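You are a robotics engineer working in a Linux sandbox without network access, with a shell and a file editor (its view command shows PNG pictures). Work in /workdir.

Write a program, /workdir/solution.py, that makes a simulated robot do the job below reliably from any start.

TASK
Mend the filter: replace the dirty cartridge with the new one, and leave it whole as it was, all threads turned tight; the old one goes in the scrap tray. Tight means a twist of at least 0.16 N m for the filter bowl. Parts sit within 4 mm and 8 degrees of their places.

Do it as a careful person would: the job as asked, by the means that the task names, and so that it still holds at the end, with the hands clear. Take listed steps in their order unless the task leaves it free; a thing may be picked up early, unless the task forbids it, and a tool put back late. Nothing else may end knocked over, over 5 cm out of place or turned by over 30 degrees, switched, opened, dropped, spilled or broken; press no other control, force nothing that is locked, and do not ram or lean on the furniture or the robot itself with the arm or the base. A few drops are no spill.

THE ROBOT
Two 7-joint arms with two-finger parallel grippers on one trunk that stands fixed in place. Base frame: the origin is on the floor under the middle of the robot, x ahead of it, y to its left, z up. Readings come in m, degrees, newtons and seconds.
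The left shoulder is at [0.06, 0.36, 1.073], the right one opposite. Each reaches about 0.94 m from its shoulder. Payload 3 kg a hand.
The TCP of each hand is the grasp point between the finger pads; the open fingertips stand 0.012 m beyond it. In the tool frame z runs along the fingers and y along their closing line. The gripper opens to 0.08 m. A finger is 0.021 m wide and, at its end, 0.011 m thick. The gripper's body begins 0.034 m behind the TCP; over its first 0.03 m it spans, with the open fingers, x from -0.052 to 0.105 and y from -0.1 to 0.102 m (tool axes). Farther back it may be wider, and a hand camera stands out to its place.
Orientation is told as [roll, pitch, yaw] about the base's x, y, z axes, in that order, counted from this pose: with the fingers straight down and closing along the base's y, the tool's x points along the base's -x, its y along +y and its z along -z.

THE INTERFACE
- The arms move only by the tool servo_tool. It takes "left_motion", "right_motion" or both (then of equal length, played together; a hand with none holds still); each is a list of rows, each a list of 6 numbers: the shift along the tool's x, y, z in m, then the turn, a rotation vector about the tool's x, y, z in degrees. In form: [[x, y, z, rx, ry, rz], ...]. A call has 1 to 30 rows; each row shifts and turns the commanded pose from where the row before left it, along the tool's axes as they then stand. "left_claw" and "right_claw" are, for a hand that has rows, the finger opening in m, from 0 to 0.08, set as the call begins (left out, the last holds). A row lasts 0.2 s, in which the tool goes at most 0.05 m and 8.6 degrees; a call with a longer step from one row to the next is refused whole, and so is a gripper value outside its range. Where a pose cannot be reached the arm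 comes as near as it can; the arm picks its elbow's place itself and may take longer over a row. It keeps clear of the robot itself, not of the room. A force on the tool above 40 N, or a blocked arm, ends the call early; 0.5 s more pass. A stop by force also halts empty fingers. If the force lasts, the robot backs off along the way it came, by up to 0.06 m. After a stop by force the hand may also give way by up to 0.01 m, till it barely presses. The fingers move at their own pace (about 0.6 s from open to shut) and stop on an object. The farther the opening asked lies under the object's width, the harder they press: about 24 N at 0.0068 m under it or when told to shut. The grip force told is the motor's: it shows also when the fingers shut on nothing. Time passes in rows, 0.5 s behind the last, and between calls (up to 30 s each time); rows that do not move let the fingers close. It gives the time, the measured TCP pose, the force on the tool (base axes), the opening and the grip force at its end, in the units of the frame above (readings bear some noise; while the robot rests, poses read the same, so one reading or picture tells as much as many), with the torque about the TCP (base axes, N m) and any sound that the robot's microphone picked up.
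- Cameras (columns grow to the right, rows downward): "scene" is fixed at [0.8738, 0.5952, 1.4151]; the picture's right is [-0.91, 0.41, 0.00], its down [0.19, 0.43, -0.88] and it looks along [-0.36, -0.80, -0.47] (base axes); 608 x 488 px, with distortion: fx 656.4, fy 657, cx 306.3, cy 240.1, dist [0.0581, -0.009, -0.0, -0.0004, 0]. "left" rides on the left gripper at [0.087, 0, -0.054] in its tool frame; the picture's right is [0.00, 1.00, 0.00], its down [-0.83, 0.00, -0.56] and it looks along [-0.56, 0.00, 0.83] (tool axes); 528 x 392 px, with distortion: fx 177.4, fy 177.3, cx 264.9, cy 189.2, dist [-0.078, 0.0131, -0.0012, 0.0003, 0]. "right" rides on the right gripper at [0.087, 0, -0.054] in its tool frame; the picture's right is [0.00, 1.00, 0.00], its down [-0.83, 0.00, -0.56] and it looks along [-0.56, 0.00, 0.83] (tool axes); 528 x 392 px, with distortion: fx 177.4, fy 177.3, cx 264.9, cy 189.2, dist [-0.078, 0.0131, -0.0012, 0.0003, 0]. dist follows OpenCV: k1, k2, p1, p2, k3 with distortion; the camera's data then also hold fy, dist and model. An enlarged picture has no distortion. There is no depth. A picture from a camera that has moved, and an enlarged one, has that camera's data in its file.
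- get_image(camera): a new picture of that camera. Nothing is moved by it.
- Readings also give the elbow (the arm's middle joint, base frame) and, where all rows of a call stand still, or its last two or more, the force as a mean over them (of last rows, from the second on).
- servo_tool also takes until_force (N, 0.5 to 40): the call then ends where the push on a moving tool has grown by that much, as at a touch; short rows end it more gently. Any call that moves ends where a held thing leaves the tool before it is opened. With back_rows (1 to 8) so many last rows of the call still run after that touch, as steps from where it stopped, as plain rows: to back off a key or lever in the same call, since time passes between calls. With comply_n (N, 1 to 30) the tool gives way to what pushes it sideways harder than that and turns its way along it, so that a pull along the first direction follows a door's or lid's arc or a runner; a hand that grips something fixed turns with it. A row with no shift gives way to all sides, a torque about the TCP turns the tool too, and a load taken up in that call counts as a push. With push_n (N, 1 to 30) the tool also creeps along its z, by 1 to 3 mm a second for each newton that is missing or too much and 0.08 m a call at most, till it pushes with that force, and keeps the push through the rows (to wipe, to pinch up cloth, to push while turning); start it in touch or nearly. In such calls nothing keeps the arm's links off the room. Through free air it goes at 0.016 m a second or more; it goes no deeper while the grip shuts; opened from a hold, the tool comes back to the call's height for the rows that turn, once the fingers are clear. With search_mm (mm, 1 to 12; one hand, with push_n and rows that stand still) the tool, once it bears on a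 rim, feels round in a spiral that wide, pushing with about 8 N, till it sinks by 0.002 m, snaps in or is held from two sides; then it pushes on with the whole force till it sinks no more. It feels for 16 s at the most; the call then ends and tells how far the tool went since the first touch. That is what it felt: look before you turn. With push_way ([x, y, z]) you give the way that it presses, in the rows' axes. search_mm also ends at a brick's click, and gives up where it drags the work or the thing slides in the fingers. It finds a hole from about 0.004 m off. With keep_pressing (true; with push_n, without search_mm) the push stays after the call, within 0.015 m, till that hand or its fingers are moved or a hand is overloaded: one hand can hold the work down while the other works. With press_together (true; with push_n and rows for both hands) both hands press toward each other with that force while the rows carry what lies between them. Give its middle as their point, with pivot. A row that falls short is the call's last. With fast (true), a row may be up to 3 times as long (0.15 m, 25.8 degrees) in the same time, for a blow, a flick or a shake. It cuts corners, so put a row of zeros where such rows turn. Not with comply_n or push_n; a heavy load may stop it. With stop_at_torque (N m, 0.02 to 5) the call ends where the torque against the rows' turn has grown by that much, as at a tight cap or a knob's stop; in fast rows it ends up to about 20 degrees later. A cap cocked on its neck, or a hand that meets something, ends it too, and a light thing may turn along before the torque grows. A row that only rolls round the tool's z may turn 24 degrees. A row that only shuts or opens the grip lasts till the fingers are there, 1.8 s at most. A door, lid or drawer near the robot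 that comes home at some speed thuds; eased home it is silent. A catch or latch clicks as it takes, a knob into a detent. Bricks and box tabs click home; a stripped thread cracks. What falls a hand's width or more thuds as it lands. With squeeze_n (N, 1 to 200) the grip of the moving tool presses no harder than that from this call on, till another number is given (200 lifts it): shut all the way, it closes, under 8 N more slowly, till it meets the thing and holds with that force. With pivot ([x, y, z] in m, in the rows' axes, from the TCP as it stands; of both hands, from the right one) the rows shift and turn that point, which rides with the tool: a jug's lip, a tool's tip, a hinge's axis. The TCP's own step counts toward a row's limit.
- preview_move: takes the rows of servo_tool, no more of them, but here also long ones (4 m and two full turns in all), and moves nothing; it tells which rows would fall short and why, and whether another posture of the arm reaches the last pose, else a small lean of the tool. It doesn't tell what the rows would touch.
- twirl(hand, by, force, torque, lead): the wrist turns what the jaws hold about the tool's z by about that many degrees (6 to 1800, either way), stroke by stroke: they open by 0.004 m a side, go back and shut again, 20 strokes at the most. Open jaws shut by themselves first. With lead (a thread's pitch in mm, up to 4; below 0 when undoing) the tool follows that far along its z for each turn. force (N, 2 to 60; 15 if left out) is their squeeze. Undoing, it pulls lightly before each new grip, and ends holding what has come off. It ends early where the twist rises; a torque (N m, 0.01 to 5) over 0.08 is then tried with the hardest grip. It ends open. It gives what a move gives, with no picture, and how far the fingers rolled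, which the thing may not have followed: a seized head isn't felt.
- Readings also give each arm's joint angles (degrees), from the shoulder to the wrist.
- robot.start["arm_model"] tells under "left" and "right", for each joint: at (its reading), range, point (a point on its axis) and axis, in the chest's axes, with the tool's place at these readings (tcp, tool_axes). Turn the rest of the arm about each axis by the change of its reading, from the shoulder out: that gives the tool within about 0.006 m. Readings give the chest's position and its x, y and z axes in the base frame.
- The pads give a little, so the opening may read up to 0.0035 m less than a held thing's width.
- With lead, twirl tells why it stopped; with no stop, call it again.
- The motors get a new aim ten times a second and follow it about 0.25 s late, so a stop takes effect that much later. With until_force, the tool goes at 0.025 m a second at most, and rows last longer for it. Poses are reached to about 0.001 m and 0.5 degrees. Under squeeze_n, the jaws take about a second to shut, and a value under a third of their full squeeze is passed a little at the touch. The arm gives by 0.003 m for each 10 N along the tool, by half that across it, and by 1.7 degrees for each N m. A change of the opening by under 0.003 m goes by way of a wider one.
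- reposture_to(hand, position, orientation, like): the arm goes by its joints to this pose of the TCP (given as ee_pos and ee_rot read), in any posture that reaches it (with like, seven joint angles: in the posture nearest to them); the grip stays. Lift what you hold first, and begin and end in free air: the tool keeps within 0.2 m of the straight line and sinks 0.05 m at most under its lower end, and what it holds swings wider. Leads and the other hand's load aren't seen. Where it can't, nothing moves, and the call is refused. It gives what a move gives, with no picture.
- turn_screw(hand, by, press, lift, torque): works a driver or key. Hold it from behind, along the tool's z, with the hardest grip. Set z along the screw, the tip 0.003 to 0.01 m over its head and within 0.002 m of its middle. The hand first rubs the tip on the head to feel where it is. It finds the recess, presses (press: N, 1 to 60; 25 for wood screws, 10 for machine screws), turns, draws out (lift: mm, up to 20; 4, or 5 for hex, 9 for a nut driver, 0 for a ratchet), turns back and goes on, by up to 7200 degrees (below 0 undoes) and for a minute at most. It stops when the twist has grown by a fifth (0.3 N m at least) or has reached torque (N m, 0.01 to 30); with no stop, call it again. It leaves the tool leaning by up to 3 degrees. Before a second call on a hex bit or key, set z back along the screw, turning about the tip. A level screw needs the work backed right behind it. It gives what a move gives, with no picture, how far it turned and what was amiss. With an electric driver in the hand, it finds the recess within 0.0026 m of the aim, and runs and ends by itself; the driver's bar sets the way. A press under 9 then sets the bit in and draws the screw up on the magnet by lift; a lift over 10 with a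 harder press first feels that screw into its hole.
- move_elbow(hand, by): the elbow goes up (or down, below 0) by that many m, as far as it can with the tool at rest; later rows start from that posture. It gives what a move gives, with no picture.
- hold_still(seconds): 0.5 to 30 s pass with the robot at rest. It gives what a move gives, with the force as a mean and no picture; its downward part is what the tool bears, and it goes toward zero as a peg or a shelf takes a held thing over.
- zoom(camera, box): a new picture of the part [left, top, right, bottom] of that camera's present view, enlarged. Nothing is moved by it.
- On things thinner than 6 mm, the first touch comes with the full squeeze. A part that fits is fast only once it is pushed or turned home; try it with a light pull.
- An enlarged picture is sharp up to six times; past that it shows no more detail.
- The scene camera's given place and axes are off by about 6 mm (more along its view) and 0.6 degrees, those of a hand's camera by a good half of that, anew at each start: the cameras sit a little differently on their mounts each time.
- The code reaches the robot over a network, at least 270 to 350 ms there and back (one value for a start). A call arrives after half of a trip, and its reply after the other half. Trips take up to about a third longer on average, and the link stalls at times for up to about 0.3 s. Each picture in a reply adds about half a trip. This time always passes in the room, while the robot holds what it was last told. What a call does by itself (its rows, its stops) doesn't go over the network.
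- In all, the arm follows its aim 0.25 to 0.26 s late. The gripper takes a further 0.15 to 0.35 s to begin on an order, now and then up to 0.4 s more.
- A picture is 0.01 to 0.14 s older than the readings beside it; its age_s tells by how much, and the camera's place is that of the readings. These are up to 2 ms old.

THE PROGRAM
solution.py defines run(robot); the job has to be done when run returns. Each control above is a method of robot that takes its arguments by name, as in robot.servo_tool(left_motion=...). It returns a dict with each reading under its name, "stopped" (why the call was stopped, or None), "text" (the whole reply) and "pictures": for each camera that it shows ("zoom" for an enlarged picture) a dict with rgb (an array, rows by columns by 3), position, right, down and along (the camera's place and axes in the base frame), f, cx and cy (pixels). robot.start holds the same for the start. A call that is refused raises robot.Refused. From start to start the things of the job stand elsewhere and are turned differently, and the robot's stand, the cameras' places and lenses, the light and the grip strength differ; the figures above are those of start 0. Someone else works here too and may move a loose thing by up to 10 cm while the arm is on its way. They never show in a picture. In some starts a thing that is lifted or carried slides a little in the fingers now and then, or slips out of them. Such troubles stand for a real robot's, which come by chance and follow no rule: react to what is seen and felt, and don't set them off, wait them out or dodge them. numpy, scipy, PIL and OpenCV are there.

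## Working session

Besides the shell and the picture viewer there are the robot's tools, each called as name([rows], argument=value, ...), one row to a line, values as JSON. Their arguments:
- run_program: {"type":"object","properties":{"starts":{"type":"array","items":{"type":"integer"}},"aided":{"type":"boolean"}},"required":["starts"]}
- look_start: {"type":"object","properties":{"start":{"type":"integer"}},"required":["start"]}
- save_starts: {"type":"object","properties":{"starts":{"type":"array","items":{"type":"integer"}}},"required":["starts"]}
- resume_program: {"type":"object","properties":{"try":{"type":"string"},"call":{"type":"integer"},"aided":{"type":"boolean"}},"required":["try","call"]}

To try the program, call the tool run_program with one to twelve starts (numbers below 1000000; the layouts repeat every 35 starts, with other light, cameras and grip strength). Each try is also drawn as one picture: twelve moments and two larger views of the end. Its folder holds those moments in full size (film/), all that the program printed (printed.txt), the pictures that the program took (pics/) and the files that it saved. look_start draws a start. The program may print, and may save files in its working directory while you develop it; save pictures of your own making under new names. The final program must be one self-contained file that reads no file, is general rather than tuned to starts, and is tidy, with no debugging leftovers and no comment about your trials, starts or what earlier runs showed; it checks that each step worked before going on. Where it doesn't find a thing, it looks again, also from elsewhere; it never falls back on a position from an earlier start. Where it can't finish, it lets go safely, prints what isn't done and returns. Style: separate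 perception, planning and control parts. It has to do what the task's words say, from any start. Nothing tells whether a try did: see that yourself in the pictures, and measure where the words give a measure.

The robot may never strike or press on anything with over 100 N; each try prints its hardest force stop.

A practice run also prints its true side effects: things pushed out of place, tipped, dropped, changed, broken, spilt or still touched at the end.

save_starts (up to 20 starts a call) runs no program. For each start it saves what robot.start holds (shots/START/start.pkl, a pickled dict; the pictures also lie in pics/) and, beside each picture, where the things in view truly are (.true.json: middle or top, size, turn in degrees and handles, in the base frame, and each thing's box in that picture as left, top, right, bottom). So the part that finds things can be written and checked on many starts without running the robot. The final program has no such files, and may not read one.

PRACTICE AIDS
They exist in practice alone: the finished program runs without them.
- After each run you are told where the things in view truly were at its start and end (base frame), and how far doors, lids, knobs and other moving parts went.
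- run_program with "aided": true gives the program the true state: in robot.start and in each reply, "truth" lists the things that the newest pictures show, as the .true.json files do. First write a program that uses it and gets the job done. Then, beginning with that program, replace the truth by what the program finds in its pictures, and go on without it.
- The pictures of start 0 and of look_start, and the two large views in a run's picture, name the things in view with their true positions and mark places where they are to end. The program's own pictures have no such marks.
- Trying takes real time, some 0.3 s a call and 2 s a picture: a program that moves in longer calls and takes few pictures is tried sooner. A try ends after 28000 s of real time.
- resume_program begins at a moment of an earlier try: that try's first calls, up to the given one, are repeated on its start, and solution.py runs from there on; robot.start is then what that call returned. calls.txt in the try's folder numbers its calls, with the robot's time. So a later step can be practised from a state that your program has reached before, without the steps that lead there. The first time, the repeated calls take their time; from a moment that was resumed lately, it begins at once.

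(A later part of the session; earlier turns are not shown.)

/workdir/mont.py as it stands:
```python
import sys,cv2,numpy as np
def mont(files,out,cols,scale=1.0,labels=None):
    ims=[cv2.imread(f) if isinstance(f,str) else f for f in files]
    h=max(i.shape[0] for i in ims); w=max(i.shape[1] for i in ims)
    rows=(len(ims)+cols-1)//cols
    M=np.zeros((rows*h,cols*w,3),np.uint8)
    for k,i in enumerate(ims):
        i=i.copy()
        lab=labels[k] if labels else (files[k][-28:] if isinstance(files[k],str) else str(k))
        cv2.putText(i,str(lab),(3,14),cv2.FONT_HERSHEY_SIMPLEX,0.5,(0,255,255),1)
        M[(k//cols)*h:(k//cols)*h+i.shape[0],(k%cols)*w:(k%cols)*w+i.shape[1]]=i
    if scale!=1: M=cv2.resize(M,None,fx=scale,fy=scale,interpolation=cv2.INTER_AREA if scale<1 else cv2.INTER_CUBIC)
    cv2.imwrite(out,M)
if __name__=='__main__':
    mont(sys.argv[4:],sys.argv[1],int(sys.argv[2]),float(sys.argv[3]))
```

View /workdir/v/a.png

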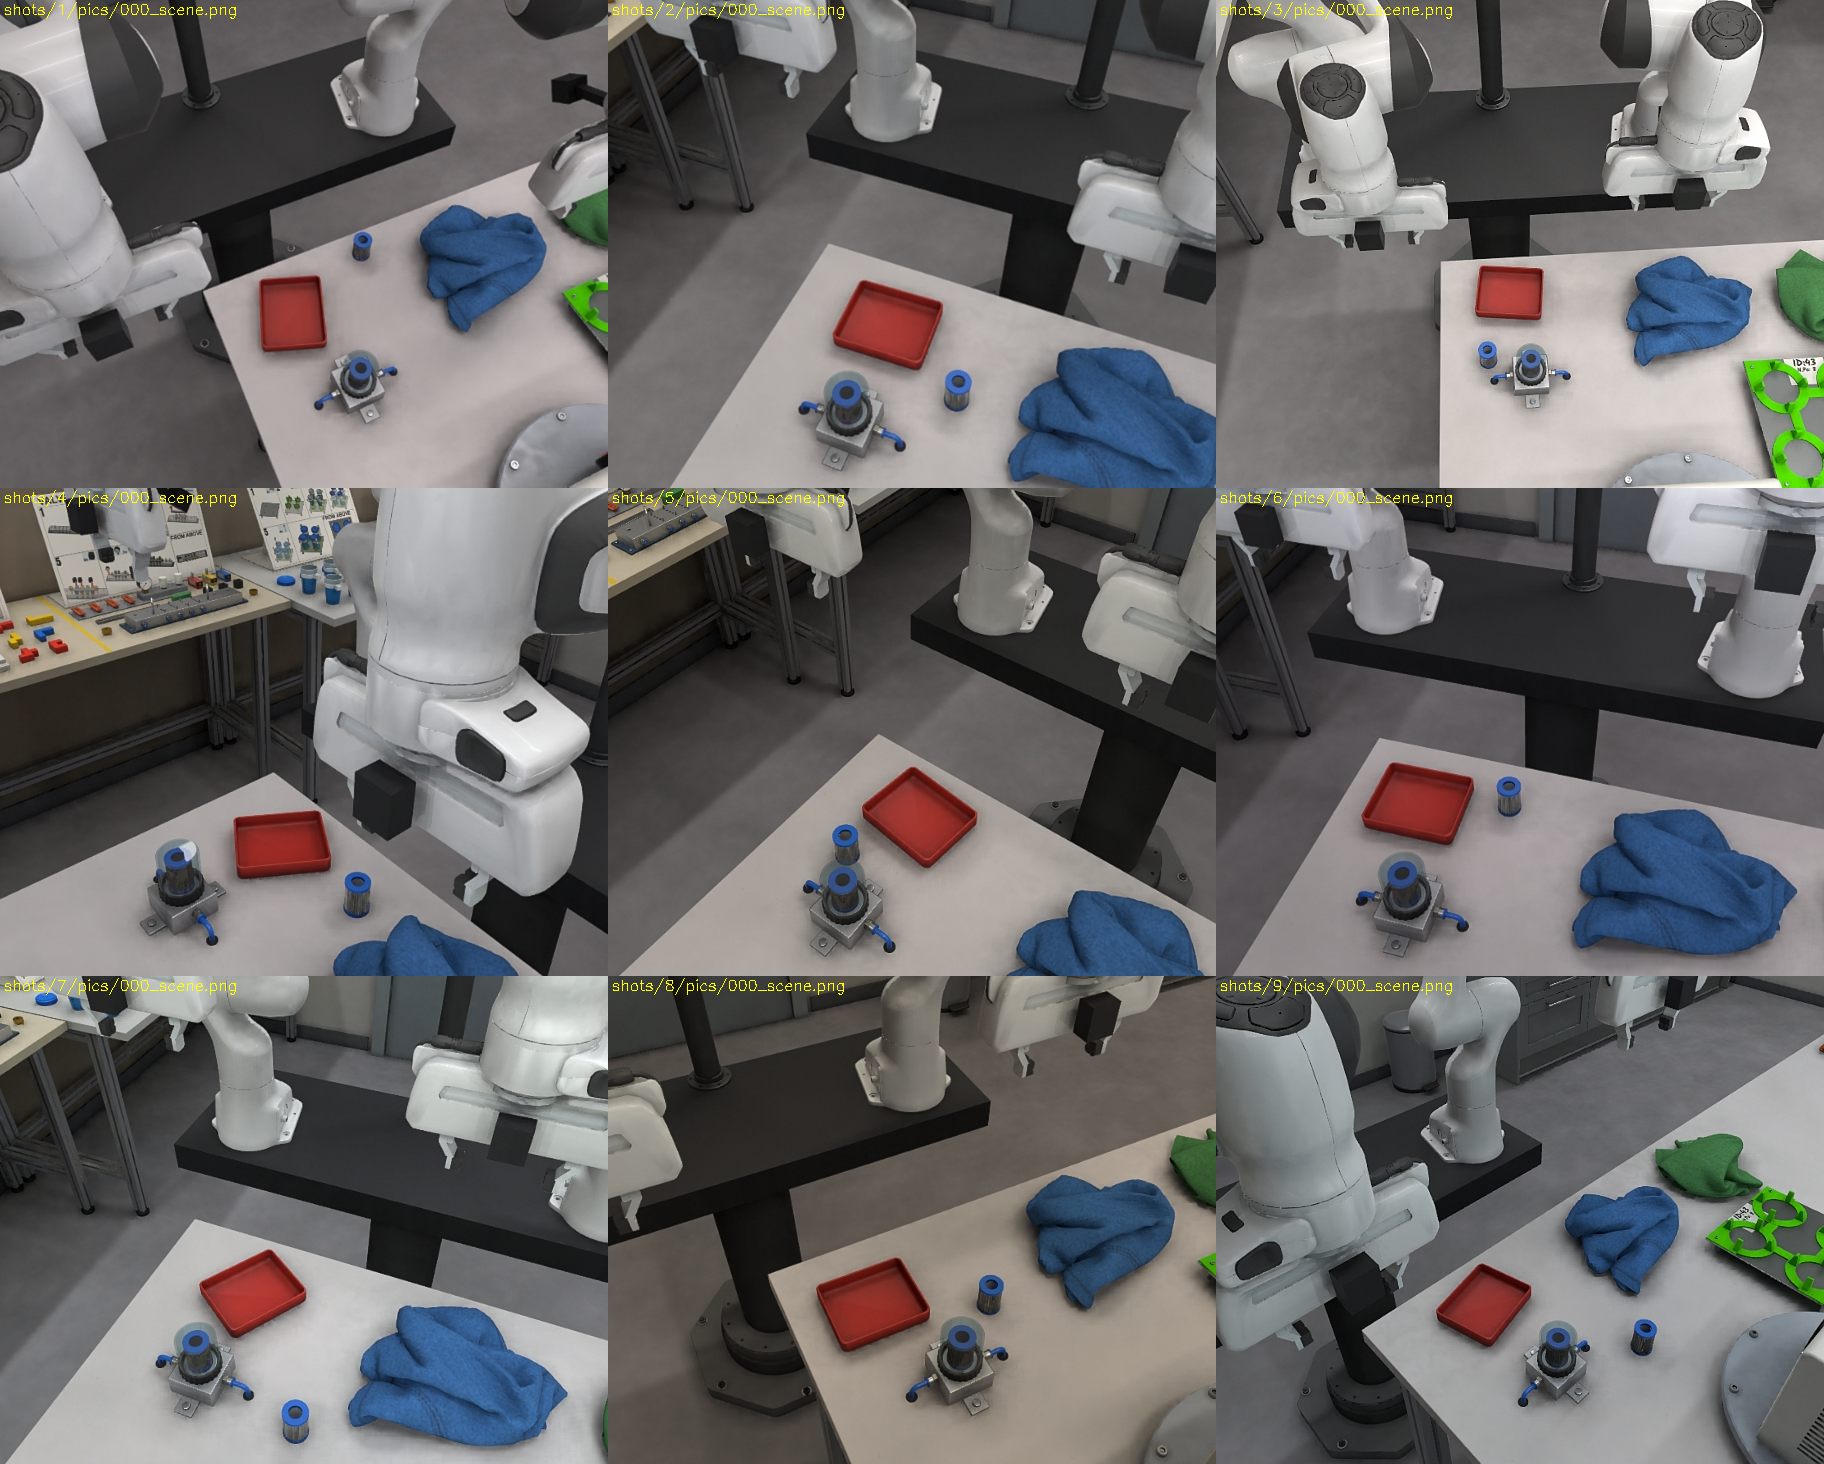

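View /workdir/v/b.png

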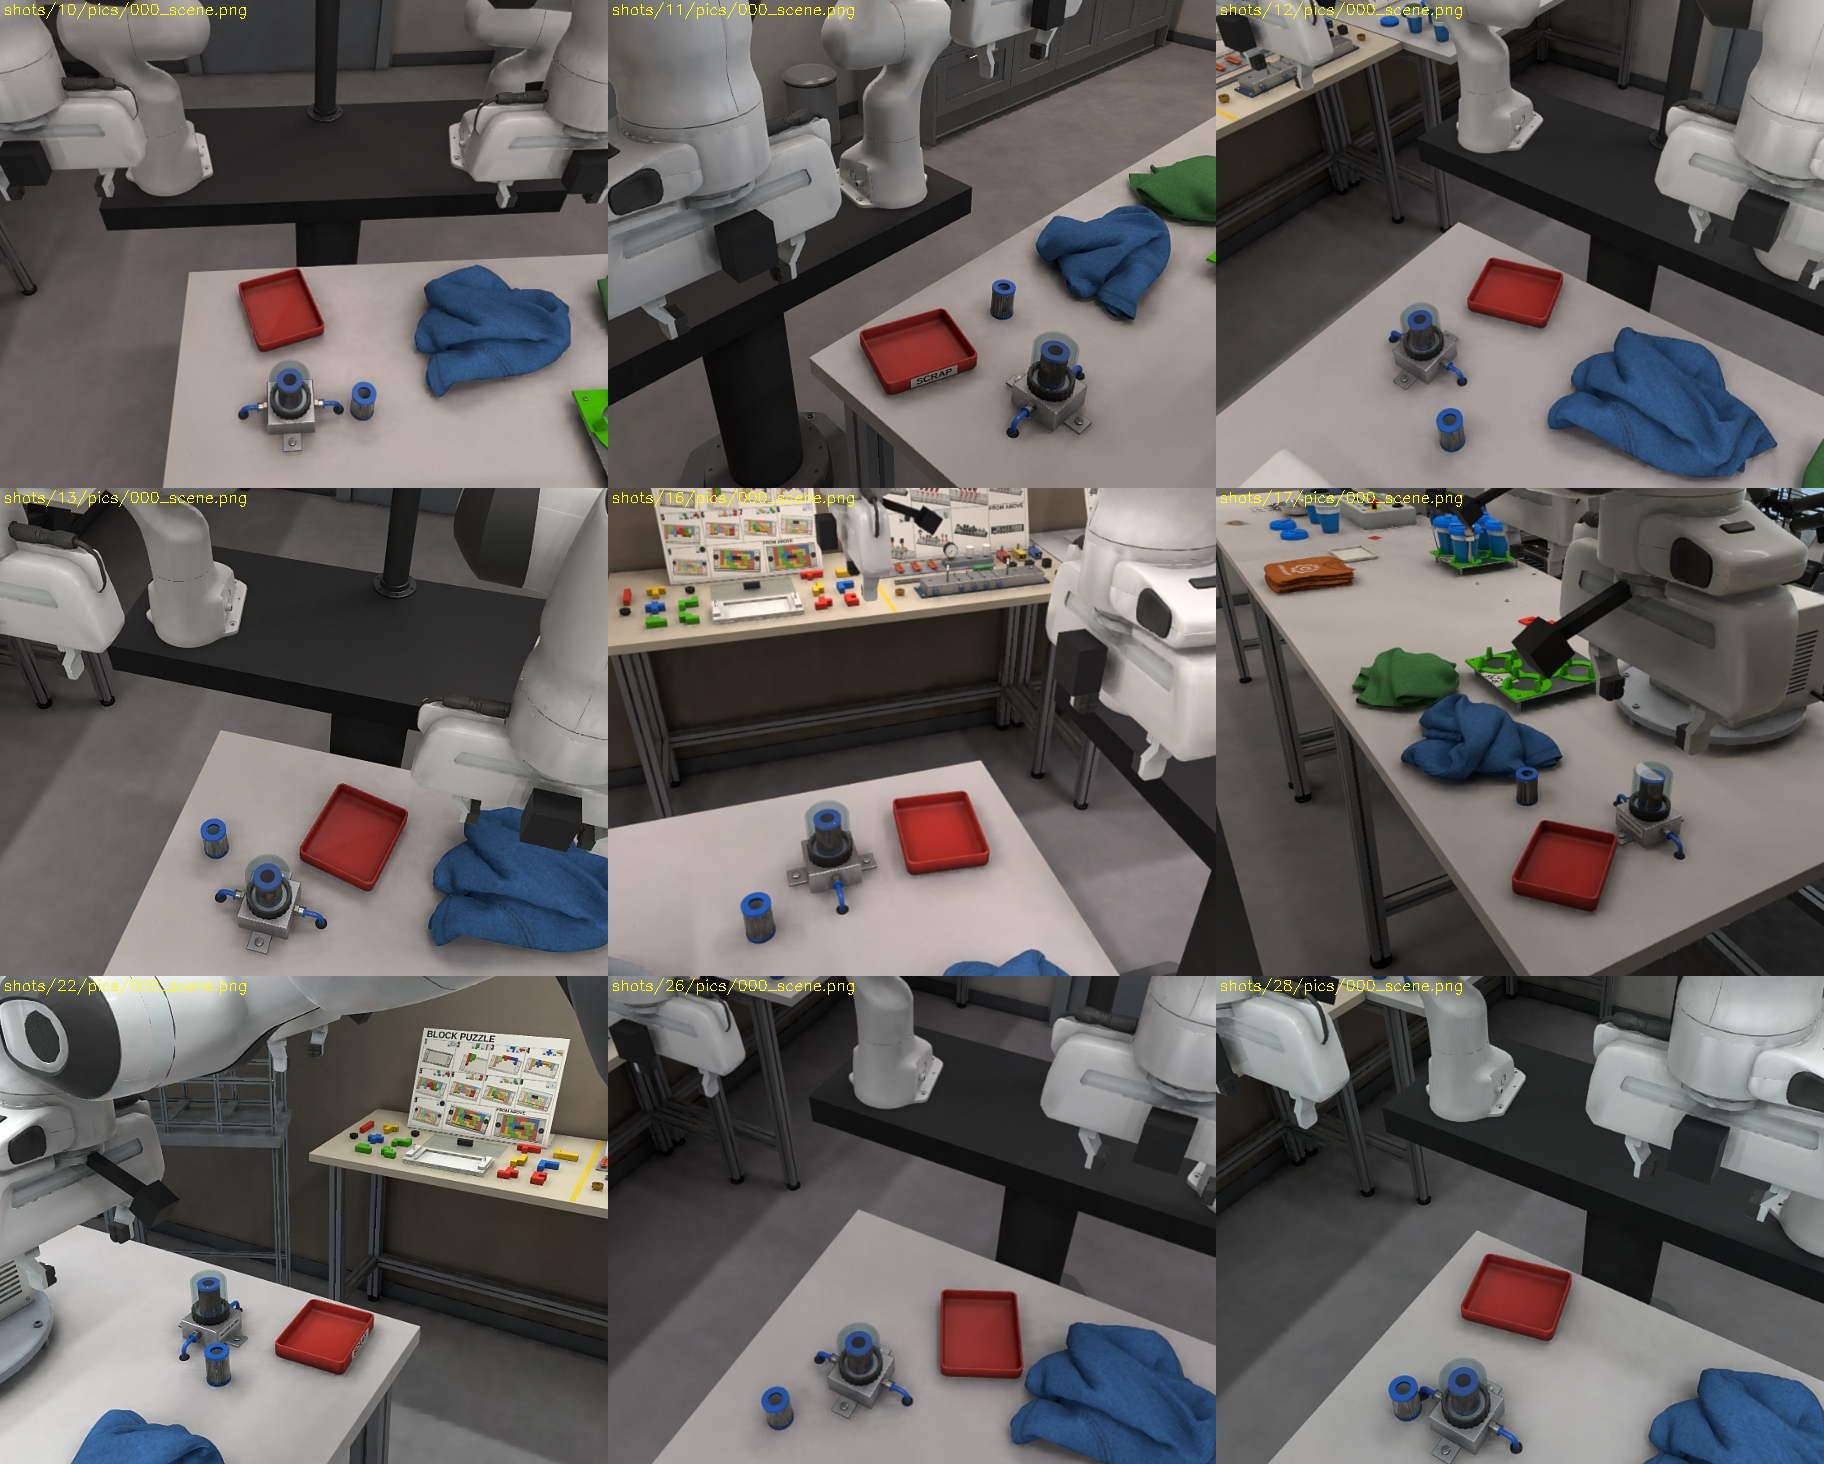

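```bash
cd /workdir; cat > lib0.py <<'E'
import numpy as np, cv2, pickle
from scipy.spatial.transform import Rotation as Rot
R0=np.diag([-1.,1,-1])
def rmat(rpy): return Rot.from_euler('xyz',rpy,degrees=True).as_matrix()@R0
def project(pic,P):
    P=np.atleast_2d(P)-pic['position']
    Q=np.stack([P@pic['right'],P@pic['down'],P@pic['along']],1)
    K=np.array([[pic['f'],0,pic['cx']],[0,pic.get('fy',pic['f']),pic['cy']],[0,0,1]])
    return cv2.projectPoints(Q,np.zeros(3),np.zeros(3),K,np.array(pic.get('dist',np.zeros(5)),float))[0][:,0]
class Arm:
    def __init__(s,robot,side):
        s.robot=robot;s.side=side;s.upd(robot.start)
    def upd(s,r):
        s.r=r;s.p=np.array(r[s.side+'_ee_pos']);s.R=rmat(r[s.side+'_ee_rot'])
        return r
    def log(s,tag):
        r=s.r;k=s.side
        print(tag,'t',r['clock'],'p',r[k+'_ee_pos'],r[k+'_ee_rot'],'F',r[k+'_ft_force'],'T',r[k+'_ft_torque'],'op',r[k+'_opening'],r[k+'_finger_force'],'j',r[k+'_joint angles'],'stop',r['stopped'])
    def rows(s,p,R,step=0.04,ang=8):
        dR=Rot.from_matrix(s.R.T@R).as_rotvec(degrees=True)
        n=max(1,int(np.ceil(max(np.linalg.norm(p-s.p)/step,np.linalg.norm(dR)/ang))))
        out=[];Rc=s.R
        for i in range(n):
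            out.append([*(Rc.T@(p-s.p)/n),*(dR/n)])
            Rc=Rc@Rot.from_rotvec(dR/n,degrees=True).as_matrix()
        return [[float(v) for v in r] for r in out]
    def servo(s,rows,claw=None,**k):
        a={s.side+'_motion':rows}
        if claw is not None:a[s.side+'_claw']=claw
        return s.upd(s.robot.servo_tool(**a,**k))
    def go(s,p,rpy=None,step=0.04,claw=None,**k):
        R=s.R if rpy is None else rmat(rpy)
        rows=s.rows(np.array(p,float),R,step)
        for i in range(0,len(rows),30):
            s.servo(rows[i:i+30],claw,**k)
            if s.r['stopped']:break
        return s.r
def zoom_at(robot,cam,pic,P,half):
    u,v=project(pic,P)[0]
    h,w=pic['rgb'].shape[:2]
    return robot.zoom(camera=cam,box=[int(max(0,u-half)),int(max(0,v-half)),int(min(w,u+half)),int(min(h,v+half))])
E
cat > mk.sh <<'E'
#!/bin/bash
cat lib0.py $1 > solution.py
E
chmod +x mk.sh
cat > e1.py <<'E'
def run(robot):
    T={t['name']:t for t in robot.start['truth']} if isinstance(robot.start['truth'],list) else robot.start['truth']
    print(robot.start['truth'])
    b=np.array(T['filter bowl']['centre']);c=np.array(T['cartridge']['centre'])
    sc=robot.start['pictures']['scene']
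    r=zoom_at(robot,'scene',sc,b,55); print(r['text']); print({k:(v if k!='rgb' else v.shape) for k,v in r['pictures']['zoom'].items()})
    zoom_at(robot,'scene',sc,c,40)
    A=Arm(robot,'right')
    r=A.go([b[0],b[1],1.0],[0,0,0]);print(r['text'], r['pictures'].keys());A.log('above')
    r=robot.get_image(camera='right');pic=r['pictures']['right']
    r=zoom_at(robot,'right',pic,b,45);print({k:(v if k!='rgb' else v.shape) for k,v in r['pictures']['zoom'].items()})
    A.go([b[0],b[1],0.96],[0,0,0]);A.log('above')
    r=robot.get_image(camera='right');pic=r['pictures']['right']
    r=zoom_at(robot,'right',pic,b,60)
    A.go([b[0],b[1],1.0],[0,0,0])
    A.go([c[0],c[1],1.0],[0,0,0])
    A.go([c[0],c[1],0.93],[0,0,0])
    r=robot.get_image(camera='right');pic=r['pictures']['right']
    r=zoom_at(robot,'right',pic,c,45)
E
./mk.sh e1.py
```

```text
(no output)
```

run_program(starts=[0], aided=true)

```text
start 0: the program ran to its end; ended at 11 s after 13 calls; force stops 0; side effects: none; picture: runs/003_start0/film.png
truly, at the start (base frame, m): cartridge middle [0.57, 0.037, 0.872], turned 19.0 degrees; filter bowl middle [0.74, -0.065, 0.91], turned -90.0 degrees; dirty cartridge middle [0.74, -0.065, 0.91], turned -90.0 degrees; scrap top [0.594, -0.085, 0.854], turned -70.0 degrees; blue t-shirt middle [0.632, 0.219, 0.876]; scrap tray middle [0.594, -0.085, 0.861], turned -70.0 degrees; cup pallet middle [0.85, 0.395, 0.875], turned -90.0 degrees
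truly, at the end (base frame, m): cartridge middle [0.57, 0.037, 0.872], turned 19.0 degrees; filter bowl middle [0.74, -0.065, 0.91], turned -90.0 degrees; dirty cartridge middle [0.74, -0.065, 0.91], turned -90.0 degrees; scrap top [0.594, -0.085, 0.854], turned -70.0 degrees; scrap tray middle [0.594, -0.085, 0.861], turned -70.0 degrees; blue t-shirt middle [0.632, 0.219, 0.876]; cup pallet middle [0.85, 0.395, 0.875], turned -90.0 degrees
}, {'name': 'filter bowl', 'centre': [0.74, -0.065, 0.91], 'size': [0.053, 0.053, 0.06], 'yaw': -90.0, 'tilt': 0, 'foot_top_z': [0.88, 0.94]}, {'name': 'dirty cartridge', 'centre': [0.74, -0.065, 0.91], 'size': [0.031, 0.029, 0.044], 'yaw': -90.0, 'tilt': 0, 'foot_top_z': [0.888, 0.932]}, {'name': 'scrap', 'top': [0.594, -0.085, 0.854], 'size': [0.114, 0.094], 'yaw': -70.0}, {'name': 'blue t-shirt', 'centre': [0.632, 0.219, 0.876], 'corners': [[0.733, 0.128, 0.858], [0.666, 0.329, 0.858], [0.521, 0.254, 0.855], [0.57, 0.14, 0.881]], 'top_z': 0.923}, {'name': 'scrap tray', 'centre': [0.594, -0.085, 0.861], 'size': [0.12, 0.1, 0.022], 'yaw': -70.0, 'tilt': 0, 'foot_top_z': [0.85, 0.872]}, {'name': 'cup pallet', 'centre': [0.85, 0.395, 0.875], 'size': [0.203, 0.213, 0.051], 'yaw': -90.0, 'tilt': 0, 'foot_top_z': [0.85, 0.901]}]
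4.44 times; it has an f, cx and cy of its own
{'position': array([0.8738, 0.5952, 1.4151]), 'right': array([-0.9114,  0.4115,  0.    ]), 'down': array([ 0.1938,  0.4292, -0.8822]), 'along': array([-0.363 , -0.804 , -0.4709]), 'f': 2917.4, 'cx': 840.6, 'cy': -242.7, 'age_s': 0.048, 'rgb': (486, 608, 3)}
clock: 3.4
left_ee_pos: [0.5593, 0.2451, 1.1096]
left_ee_rot: [0.0, 0.0, 0.0]
left_ft_force: [0.1, -0.1, 0.8]
left_ft_torque: [-0.03, 0.0, 0.0]
left_opening: 0.0801
left_finger_force: 0.0
left_joint angles: [6.4, -7.6, 6.2, 121.6, 0.9, 66.0, 12.2]
left_elbow: [0.0985, 0.346, 1.3984]
right_ee_pos: [0.7406, -0.0673, 1.0012]
right_ee_rot: [-0.1, 0.1, 0.0]
right_ft_force: [0.1, 0.7, 0.2]
right_ft_torque: [0.02, -0.02, 0.03]
right_opening: 0.08
right_finger_force: 0.1
right_joint angles: [17.6, 39.8, 8.3, 70.7, -5.7, 70.0, 26.0]
right_elbow: [0.3107, -0.2712, 1.2636]
right joints allow a turn about the tool's z of: [100.0, -250.0]
chest position: [-0.0004, -0.0, 1.0731]
chest axes: [[1.0, 0.0, 0.0003], [0.0, 1.0, 0.0001], [-0.0003, -0.0001, 1.0]] dict_keys([])
above t 3.4 p [0.7406, -0.0673, 1.0012] [-0.1, 0.1, 0.0] F [0.1, 0.7, 0.2] T [0.02, -0.02, 0.03] op 0.08 0.1 j [17.6, 39.8, 8.3, 70.7, -5.7, 70.0, 26.0] stop None
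{'position': array([ 0.6538, -0.0675,  1.0532]), 'right': array([ 0.0019,  1.    , -0.0018]), 'down': array([ 8.270e-01, -5.000e-04,  5.622e-01]), 'along': array([ 0.5622, -0.0026, -0.827 ]), 'f': 765.9, 'cx': 250.3, 'cy': 241.0, 'age_s': 0.039, 'rgb': (393, 528, 3)}
above t 5.4 p [0.7401, -0.0631, 0.9585] [0.0, 0.0, 0.0] F [1.0, 0.2, 0.4] T [-0.01, 0.0, -0.01] op 0.08 0.1 j [17.9, 41.9, 8.1, 73.6, -6.0, 64.9, 26.5] stop None
```

```bash
cd /workdir; ls runs/003_start0 runs/003_start0/pics; cat runs/003_start0/calls.txt; python3 mont.py v/a.png 3 1 $(ls runs/003_start0/pics/*.png | grep -v 000_)
```

```text
runs/003_start0:
calls.txt
film
film.png
pics
printed.txt
solution.py

runs/003_start0/pics:
000_left.json
000_left.png
000_right.json
000_right.png
000_scene.json
000_scene.png
001_zoom.json
001_zoom.png
002_zoom.json
002_zoom.png
004_right.json
004_right.png
005_zoom.json
005_zoom.png
008_right.json
008_right.png
009_zoom.json
009_zoom.png
013_right.json
013_right.png
015_zoom.json
015_zoom.png
1 0.2 s zoom
2 0.7 s zoom
3 3.4 s servo_tool
4 3.6 s get_image
5 4.1 s zoom
6 5.4 s servo_tool
7 5.7 s get_image
8 6.1 s zoom
9 7.4 s servo_tool
10 9.2 s servo_tool
11 10.4 s servo_tool
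12 10.6 s get_image
13 11.1 s zoom
```

View /workdir/v/a.png

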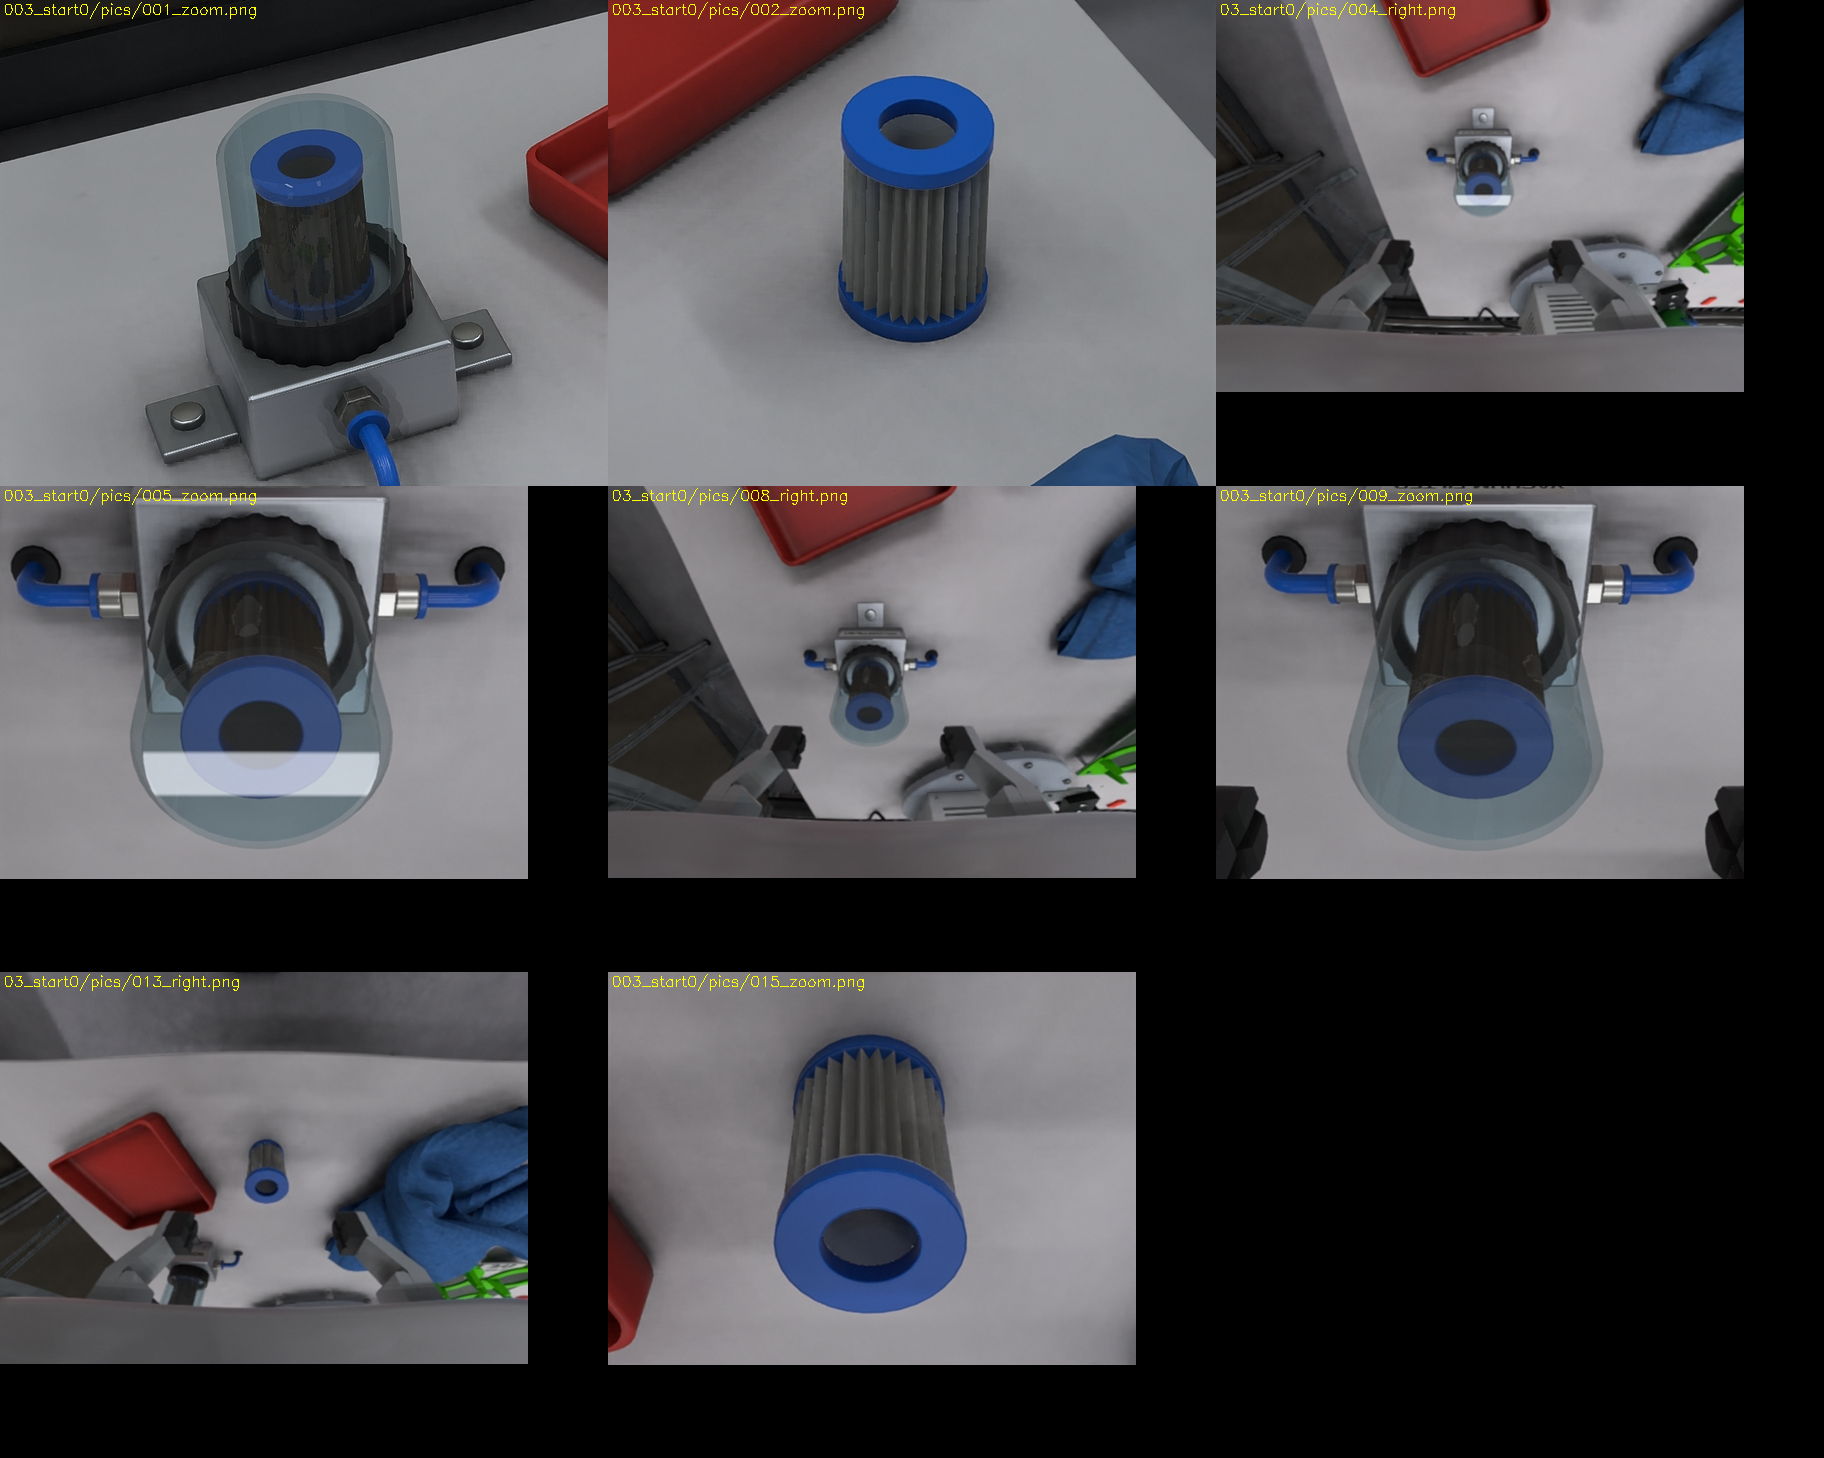

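```bash
cd /workdir; python3 - <<'E'
s=open('lib0.py').read()
s=s.replace("s.robot=robot;s.side=side;s.upd(robot.start)","s.robot=robot;s.side=side;s.upd(robot.start);s.sync()")
s=s.replace("    def log(s,tag):","""    def sync(s): s.cp=s.p.copy();s.cR=s.R.copy()
    def hold(s,t=0.5): return s.upd(s.robot.hold_still(seconds=t))
    def log(s,tag):""")
s=s.replace("dR=Rot.from_matrix(s.R.T@R)","dR=Rot.from_matrix(s.cR.T@R)").replace("p-s.p)","p-s.cp)").replace("Rc=s.R\n","Rc=s.cR\n").replace("R=s.R if rpy","R=s.cR if rpy")
s=s.replace("        return s.upd(s.robot.servo_tool(**a,**k))","""        s.upd(s.robot.servo_tool(**a,**k))
        if s.r['stopped'] or any(x in k for x in ('push_n','comply_n')): s.sync()
        else:
            for r in rows:
                s.cp=s.cp+s.cR@np.array(r[:3]);s.cR=s.cR@Rot.from_rotvec(r[3:],degrees=True).as_matrix()
        return s.r""")
s+='''
def truth(r):
    return {t['name']:t for t in r.get('truth',[])}
def tprint(r,names=('filter bowl','dirty cartridge','cartridge')):
    T=truth(r)
    print('    ',[(n,T[n]['centre'],T[n]['yaw'],T[n]['tilt']) for n in names if n in T])
def extra(r):
    return [l for l in r['text'].split('\\n') if not l.startswith(('left_','right_','chest','clock'))]
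Z=[[0.]*6]
'''
open('lib0.py','w').write(s)
E
cat > e2.py <<'E'
def run(robot):
    T=truth(robot.start)
    b=np.array(T['filter bowl']['centre']);c=np.array(T['cartridge']['centre'])
    A=Arm(robot,'right')
    A.go([b[0],b[1],1.0],[0,0,-60]);A.log('above');A.hold();A.log('hold');A.hold();A.log('hold')
    A.go([b[0],b[1],0.922]);A.log('down');A.hold();A.log('hold')
    A.servo(Z*1,claw=0.0,squeeze_n=20);A.log('grip');print(extra(A.r))
    A.hold(1);A.log('hold');tprint(A.r)
    for i in range(5):
        A.servo([[0,0,0,0,0,-2]]+Z*4);A.log('turn');tprint(A.r);print(extra(A.r))
    for i in range(8):
        A.servo([[0,0,0,0,0,-5]]*4+Z*4);A.log('turn');tprint(A.r);print(extra(A.r))
    r=robot.get_image(camera='right');tprint(r)
    zoom_at(robot,'scene',robot.start['pictures']['scene'],b,55)
E
./mk.sh e2.py
```

```text
(no output)
```

run_program(starts=[0], aided=true)

```text
start 0: the program ran to its end; ended at 41 s after 22 calls; force stops 0; side effects: vf bowl is still touched; picture: runs/004_start0/film.png
truly, at the start (base frame, m): cartridge middle [0.57, 0.037, 0.872], turned 19.0 degrees; filter bowl middle [0.74, -0.065, 0.91], turned -90.0 degrees; dirty cartridge middle [0.74, -0.065, 0.91], turned -90.0 degrees; scrap top [0.594, -0.085, 0.854], turned -70.0 degrees; blue t-shirt middle [0.632, 0.219, 0.876]; scrap tray middle [0.594, -0.085, 0.861], turned -70.0 degrees; cup pallet middle [0.85, 0.395, 0.875], turned -90.0 degrees
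truly, at the end (base frame, m): cartridge middle [0.57, 0.037, 0.872], turned 19.0 degrees; filter bowl middle [0.74, -0.065, 0.911], turned 80.0 degrees; dirty cartridge middle [0.74, -0.065, 0.91], turned -90.0 degrees; scrap top [0.594, -0.085, 0.854], turned -70.0 degrees; scrap tray middle [0.594, -0.085, 0.861], turned -70.0 degrees; blue t-shirt middle [0.632, 0.219, 0.876]; cup pallet middle [0.85, 0.395, 0.875], turned -90.0 degrees
 28.2 p [0.7408, -0.065, 0.9213] [0.1, 0.0, 10.0] F [4.1, 3.9, -3.1] T [-0.03, 0.04, -0.03] op 0.0496 18.3 j [11.4, 45.1, 16.9, 75.2, -13.4, 61.6, 20.0] stop None
     [('filter bowl', [0.74, -0.065, 0.911], -20.0, 0), ('dirty cartridge', [0.74, -0.065, 0.91], -90.0, 0), ('cartridge', [0.57, 0.037, 0.872], 19.0, 0)]
["right joints allow a turn about the tool's z of: [110.0, -240.0]"]
turn t 30.6 p [0.7407, -0.0647, 0.9215] [0.1, 0.0, 30.2] F [2.2, 2.5, -2.9] T [-0.01, 0.05, 0.0] op 0.0496 18.7 j [9.3, 45.7, 20.0, 75.0, -16.0, 62.0, 1.0] stop None
     [('filter bowl', [0.74, -0.065, 0.911], 0.0, 0), ('dirty cartridge', [0.74, -0.065, 0.91], -90.0, 0), ('cartridge', [0.57, 0.037, 0.872], 19.0, 0)]
["right joints allow a turn about the tool's z of: [130.0, -220.0]"]
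turn t 33.0 p [0.7405, -0.0644, 0.9216] [0.1, 0.0, 49.9] F [-0.9, 0.3, -0.4] T [-0.03, 0.0, 0.06] op 0.0496 18.7 j [7.3, 46.3, 23.1, 74.8, -18.5, 62.6, -17.4] stop None
     [('filter bowl', [0.74, -0.065, 0.911], 20.0, 0), ('dirty cartridge', [0.74, -0.065, 0.91], -90.0, 0), ('cartridge', [0.57, 0.037, 0.872], 19.0, 0)]
["right joints allow a turn about the tool's z of: [150.0, -200.0]"]
turn t 35.4 p [0.7402, -0.0643, 0.9217] [0.1, 0.0, 70.2] F [-0.7, -0.3, -3.2] T [-0.02, -0.04, 0.07] op 0.0496 18.5 j [5.3, 47.0, 26.1, 74.7, -21.1, 63.1, -36.5] stop None
     [('filter bowl', [0.74, -0.065, 0.911], 40.0, 0), ('dirty cartridge', [0.74, -0.065, 0.91], -90.0, 0), ('cartridge', [0.57, 0.037, 0.872], 19.0, 0)]
["right joints allow a turn about the tool's z of: [170.0, -180.0]"]
turn t 37.7 p [0.74, -0.0642, 0.9218] [0.1, 0.0, 89.9] F [-0.8, -1.2, -0.6] T [0.04, 0.0, 0.03] op 0.0496 18.0 j [2.2, 48.3, 30.9, 74.5, -25.2, 64.1, -54.3] stop None
     [('filter bowl', [0.74, -0.065, 0.911], 60.0, 0), ('dirty cartridge', [0.74, -0.065, 0.91], -90.0, 0), ('cartridge', [0.57, 0.037, 0.872], 19.0, 0)]
["right joints allow a turn about the tool's z of: [190.0, -160.0]"]
turn t 40.1 p [0.7396, -0.0643, 0.9219] [0.1, 0.0, 110.2] F [2.6, 1.8, -2.8] T [-0.03, 0.03, -0.06] op 0.0496 19.1 j [0.3, 49.0, 33.8, 74.6, -27.8, 64.6, -73.4] stop None
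     [('filter bowl', [0.74, -0.065, 0.911], 80.0, 0), ('dirty cartridge', [0.74, -0.065, 0.91], -90.0, 0), ('cartridge', [0.57, 0.037, 0.872], 19.0, 0)]
["right joints allow a turn about the tool's z of: [210.0, -140.0]"]
     [('filter bowl', [0.74, -0.065, 0.911], 80.0, 0), ('dirty cartridge', [0.74, -0.065, 0.91], -90.0, 0), ('cartridge', [0.57, 0.037, 0.872], 19.0, 0)]
```

```bash
cd /workdir; cat $(ls -d runs/* | tail -1)/printed.txt
```

```text
above t 2.5 p [0.7406, -0.0674, 1.001] [0.1, 0.0, -60.2] F [0.3, -0.3, 1.5] T [-0.02, 0.0, -0.02] op 0.08 0.0 j [18.9, 39.5, 6.3, 71.1, -4.3, 69.4, 85.5] stop None
hold t 3.8 p [0.7407, -0.0675, 0.9999] [0.1, 0.0, -60.1] F [-0.3, 0.0, -0.3] T [0.02, -0.02, -0.01] op 0.08 0.1 j [18.9, 39.4, 6.3, 71.4, -4.3, 69.2, 85.4] stop None
hold t 5.0 p [0.7407, -0.0675, 0.9999] [0.1, 0.0, -60.1] F [-0.2, 0.4, -1.2] T [0.01, 0.0, 0.01] op 0.08 0.1 j [18.9, 39.4, 6.3, 71.4, -4.3, 69.2, 85.4] stop None
down t 6.2 p [0.7409, -0.0655, 0.9214] [0.2, 0.0, -60.1] F [0.8, 0.2, 0.1] T [0.0, -0.04, 0.01] op 0.08 0.2 j [19.3, 43.9, 5.7, 75.5, -4.5, 60.6, 85.7] stop None
hold t 7.5 p [0.7408, -0.0657, 0.9209] [0.2, 0.0, -60.1] F [0.7, 0.2, -0.2] T [-0.01, 0.01, 0.02] op 0.08 0.1 j [19.3, 43.9, 5.7, 75.6, -4.5, 60.6, 85.7] stop None
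grip t 9.7 p [0.7404, -0.066, 0.9209] [0.1, 0.0, -60.1] F [-0.3, 0.0, -0.1] T [0.01, -0.04, -0.01] op 0.0496 18.3 j [19.3, 43.8, 5.7, 75.7, -4.5, 60.6, 85.7] stop None
["right joints allow a turn about the tool's z of: [40.0, -310.0]"]
hold t 11.5 p [0.7404, -0.066, 0.9209] [0.1, 0.0, -60.1] F [-0.3, -0.1, 0.2] T [0.0, 0.02, -0.01] op 0.0496 18.5 j [19.3, 43.8, 5.7, 75.7, -4.5, 60.6, 85.7] stop None
     [('filter bowl', [0.74, -0.065, 0.91], -90.0, 0), ('dirty cartridge', [0.74, -0.065, 0.91], -90.0, 0), ('cartridge', [0.57, 0.037, 0.872], 19.0, 0)]
turn t 13.2 p [0.7404, -0.0659, 0.9209] [0.1, 0.0, -58.6] F [-1.8, -1.8, 0.4] T [0.01, -0.03, -0.27] op 0.0496 18.4 j [19.1, 43.9, 6.0, 75.6, -4.7, 60.7, 84.3] stop None
     [('filter bowl', [0.74, -0.065, 0.91], -89.0, 0), ('dirty cartridge', [0.74, -0.065, 0.91], -90.0, 0), ('cartridge', [0.57, 0.037, 0.872], 19.0, 0)]
["right joints allow a turn about the tool's z of: [40.0, -310.0]"]
turn t 15.8 p [0.7404, -0.0659, 0.921] [0.1, 0.0, -56.7] F [-0.1, -0.2, -3.0] T [0.01, -0.04, -0.25] op 0.0496 18.8 j [18.9, 43.8, 6.3, 75.7, -4.9, 60.6, 82.5] stop None
     [('filter bowl', [0.74, -0.065, 0.91], -87.0, 0), ('dirty cartridge', [0.74, -0.065, 0.91], -90.0, 0), ('cartridge', [0.57, 0.037, 0.872], 19.0, 0)]
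["right joints allow a turn about the tool's z of: [40.0, -310.0]"]
turn t 17.5 p [0.7404, -0.0659, 0.921] [0.1, 0.0, -54.4] F [-1.0, -0.1, -3.5] T [-0.05, 0.0, -0.27] op 0.0496 18.7 j [18.6, 43.9, 6.6, 75.7, -5.2, 60.6, 80.4] stop None
     [('filter bowl', [0.74, -0.065, 0.91], -84.0, 0), ('dirty cartridge', [0.74, -0.065, 0.91], -90.0, 0), ('cartridge', [0.57, 0.037, 0.872], 19.0, 0)]
["right joints allow a turn about the tool's z of: [50.0, -310.0]"]
turn t 19.3 p [0.7404, -0.0659, 0.921] [0.1, 0.0, -52.5] F [3.0, 0.8, -4.0] T [-0.02, 0.03, -0.25] op 0.0496 18.3 j [18.4, 43.9, 6.9, 75.7, -5.5, 60.6, 78.6] stop None
     [('filter bowl', [0.74, -0.065, 0.91], -82.0, 0), ('dirty cartridge', [0.74, -0.065, 0.91], -90.0, 0), ('cartridge', [0.57, 0.037, 0.872], 19.0, 0)]
["right joints allow a turn about the tool's z of: [50.0, -310.0]"]
turn t 21.1 p [0.7405, -0.0659, 0.921] [0.1, 0.0, -50.5] F [0.3, -0.1, -3.7] T [-0.02, -0.01, -0.19] op 0.0496 19.0 j [18.2, 43.9, 7.3, 75.7, -5.7, 60.7, 76.7] stop None
     [('filter bowl', [0.74, -0.065, 0.91], -80.0, 0), ('dirty cartridge', [0.74, -0.065, 0.91], -90.0, 0), ('cartridge', [0.57, 0.037, 0.872], 19.0, 0)]
["right joints allow a turn about the tool's z of: [50.0, -300.0]"]
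turn t 23.5 p [0.7407, -0.0657, 0.9211] [0.1, 0.0, -30.1] F [2.2, 2.8, -3.7] T [-0.03, 0.0, -0.01] op 0.0496 19.0 j [15.8, 44.2, 10.6, 75.5, -8.3, 60.9, 57.6] stop None
     [('filter bowl', [0.74, -0.065, 0.91], -60.0, 0), ('dirty cartridge', [0.74, -0.065, 0.91], -90.0, 0), ('cartridge', [0.57, 0.037, 0.872], 19.0, 0)]
["right joints allow a turn about the tool's z of: [70.0, -280.0]"]
turn t 25.8 p [0.7408, -0.0653, 0.9212] [0.1, 0.0, -10.0] F [6.1, 0.7, -2.7] T [0.0, 0.08, -0.03] op 0.0496 18.1 j [13.6, 44.6, 13.7, 75.4, -10.9, 61.2, 38.8] stop None
     [('filter bowl', [0.74, -0.065, 0.911], -40.0, 0), ('dirty cartridge', [0.74, -0.065, 0.91], -90.0, 0), ('cartridge', [0.57, 0.037, 0.872], 19.0, 0)]
["right joints allow a turn about the tool's z of: [90.0, -260.0]"]
turn t 28.2 p [0.7408, -0.065, 0.9213] [0.1, 0.0, 10.0] F [4.1, 3.9, -3.1] T [-0.03, 0.04, -0.03] op 0.0496 18.3 j [11.4, 45.1, 16.9, 75.2, -13.4, 61.6, 20.0] stop None
     [('filter bowl', [0.74, -0.065, 0.911], -20.0, 0), ('dirty cartridge', [0.74, -0.065, 0.91], -90.0, 0), ('cartridge', [0.57, 0.037, 0.872], 19.0, 0)]
["right joints allow a turn about the tool's z of: [110.0, -240.0]"]
turn t 30.6 p [0.7407, -0.0647, 0.9215] [0.1, 0.0, 30.2] F [2.2, 2.5, -2.9] T [-0.01, 0.05, 0.0] op 0.0496 18.7 j [9.3, 45.7, 20.0, 75.0, -16.0, 62.0, 1.0] stop None
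     [('filter bowl', [0.74, -0.065, 0.911], 0.0, 0), ('dirty cartridge', [0.74, -0.065, 0.91], -90.0, 0), ('cartridge', [0.57, 0.037, 0.872], 19.0, 0)]
["right joints allow a turn about the tool's z of: [130.0, -220.0]"]
turn t 33.0 p [0.7405, -0.0644, 0.9216] [0.1, 0.0, 49.9] F [-0.9, 0.3, -0.4] T [-0.03, 0.0, 0.06] op 0.0496 18.7 j [7.3, 46.3, 23.1, 74.8, -18.5, 62.6, -17.4] stop None
     [('filter bowl', [0.74, -0.065, 0.911], 20.0, 0), ('dirty cartridge', [0.74, -0.065, 0.91], -90.0, 0), ('cartridge', [0.57, 0.037, 0.872], 19.0, 0)]
["right joints allow a turn about the tool's z of: [150.0, -200.0]"]
turn t 35.4 p [0.7402, -0.0643, 0.9217] [0.1, 0.0, 70.2] F [-0.7, -0.3, -3.2] T [-0.02, -0.04, 0.07] op 0.0496 18.5 j [5.3, 47.0, 26.1, 74.7, -21.1, 63.1, -36.5] stop None
     [('filter bowl', [0.74, -0.065, 0.911], 40.0, 0), ('dirty cartridge', [0.74, -0.065, 0.91], -90.0, 0), ('cartridge', [0.57, 0.037, 0.872], 19.0, 0)]
["right joints allow a turn about the tool's z of: [170.0, -180.0]"]
turn t 37.7 p [0.74, -0.0642, 0.9218] [0.1, 0.0, 89.9] F [-0.8, -1.2, -0.6] T [0.04, 0.0, 0.03] op 0.0496 18.0 j [2.2, 48.3, 30.9, 74.5, -25.2, 64.1, -54.3] stop None
     [('filter bowl', [0.74, -0.065, 0.911], 60.0, 0), ('dirty cartridge', [0.74, -0.065, 0.91], -90.0, 0), ('cartridge', [0.57, 0.037, 0.872], 19.0, 0)]
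["right joints allow a turn about the tool's z of: [190.0, -160.0]"]
turn t 40.1 p [0.7396, -0.0643, 0.9219] [0.1, 0.0, 110.2] F [2.6, 1.8, -2.8] T [-0.03, 0.03, -0.06] op 0.0496 19.1 j [0.3, 49.0, 33.8, 74.6, -27.8, 64.6, -73.4] stop None
     [('filter bowl', [0.74, -0.065, 0.911], 80.0, 0), ('dirty cartridge', [0.74, -0.065, 0.91], -90.0, 0), ('cartridge', [0.57, 0.037, 0.872], 19.0, 0)]
["right joints allow a turn about the tool's z of: [210.0, -140.0]"]
     [('filter bowl', [0.74, -0.065, 0.911], 80.0, 0), ('dirty cartridge', [0.74, -0.065, 0.91], -90.0, 0), ('cartridge', [0.57, 0.037, 0.872], 19.0, 0)]
```

```bash
cd /workdir; cat >> lib0.py <<'E'
def fine(A,p,rpy=None,tol=0.0005,n=3,**k):
    p=np.array(p,float)
    A.go(p,rpy,**k)
    for i in range(n):
        e=p-A.p
        if np.linalg.norm(e)<tol:break
        A.go(A.cp+e*0.8);A.log('  fine')
def twirl(A,**k):
    A.upd(A.robot.twirl(hand=A.side,**k));A.sync();A.log('twirl');print(extra(A.r));tprint(A.r)
def hand_zoom(A,P,half):
    r=A.robot.get_image(camera=A.side);pic=r['pictures'][A.side];tprint(r)
    return zoom_at(A.robot,A.side,pic,P,half)
E
cat > e3.py <<'E'
def run(robot):
    T=truth(robot.start)
    b=np.array(T['filter bowl']['centre']);c=np.array(T['cartridge']['centre'])
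    sc=robot.start['pictures']['scene']
    A=Arm(robot,'right')
    A.go([b[0],b[1],1.0],[0,0,0]);A.log('above')
    fine(A,[b[0],b[1],0.922]);A.log('down')
    for i in range(5):
        twirl(A,by=-360,force=20,lead=-2)
        r=zoom_at(robot,'scene',sc,b,55);tprint(r)
        if A.r['right_opening']<0.051:break
    A.hold(1);A.log('hold')
    A.go(A.cp+[0,0,0.005],until_force=8);A.log('pull');tprint(A.r)
    if not A.r['stopped']:
        A.go(A.cp+[0,0,0.07],step=0.01);A.log('lift');tprint(A.r)
    zoom_at(robot,'scene',sc,b,55)
    hand_zoom(A,A.p,80)
E
./mk.sh e3.py
```

```text
(no output)
```

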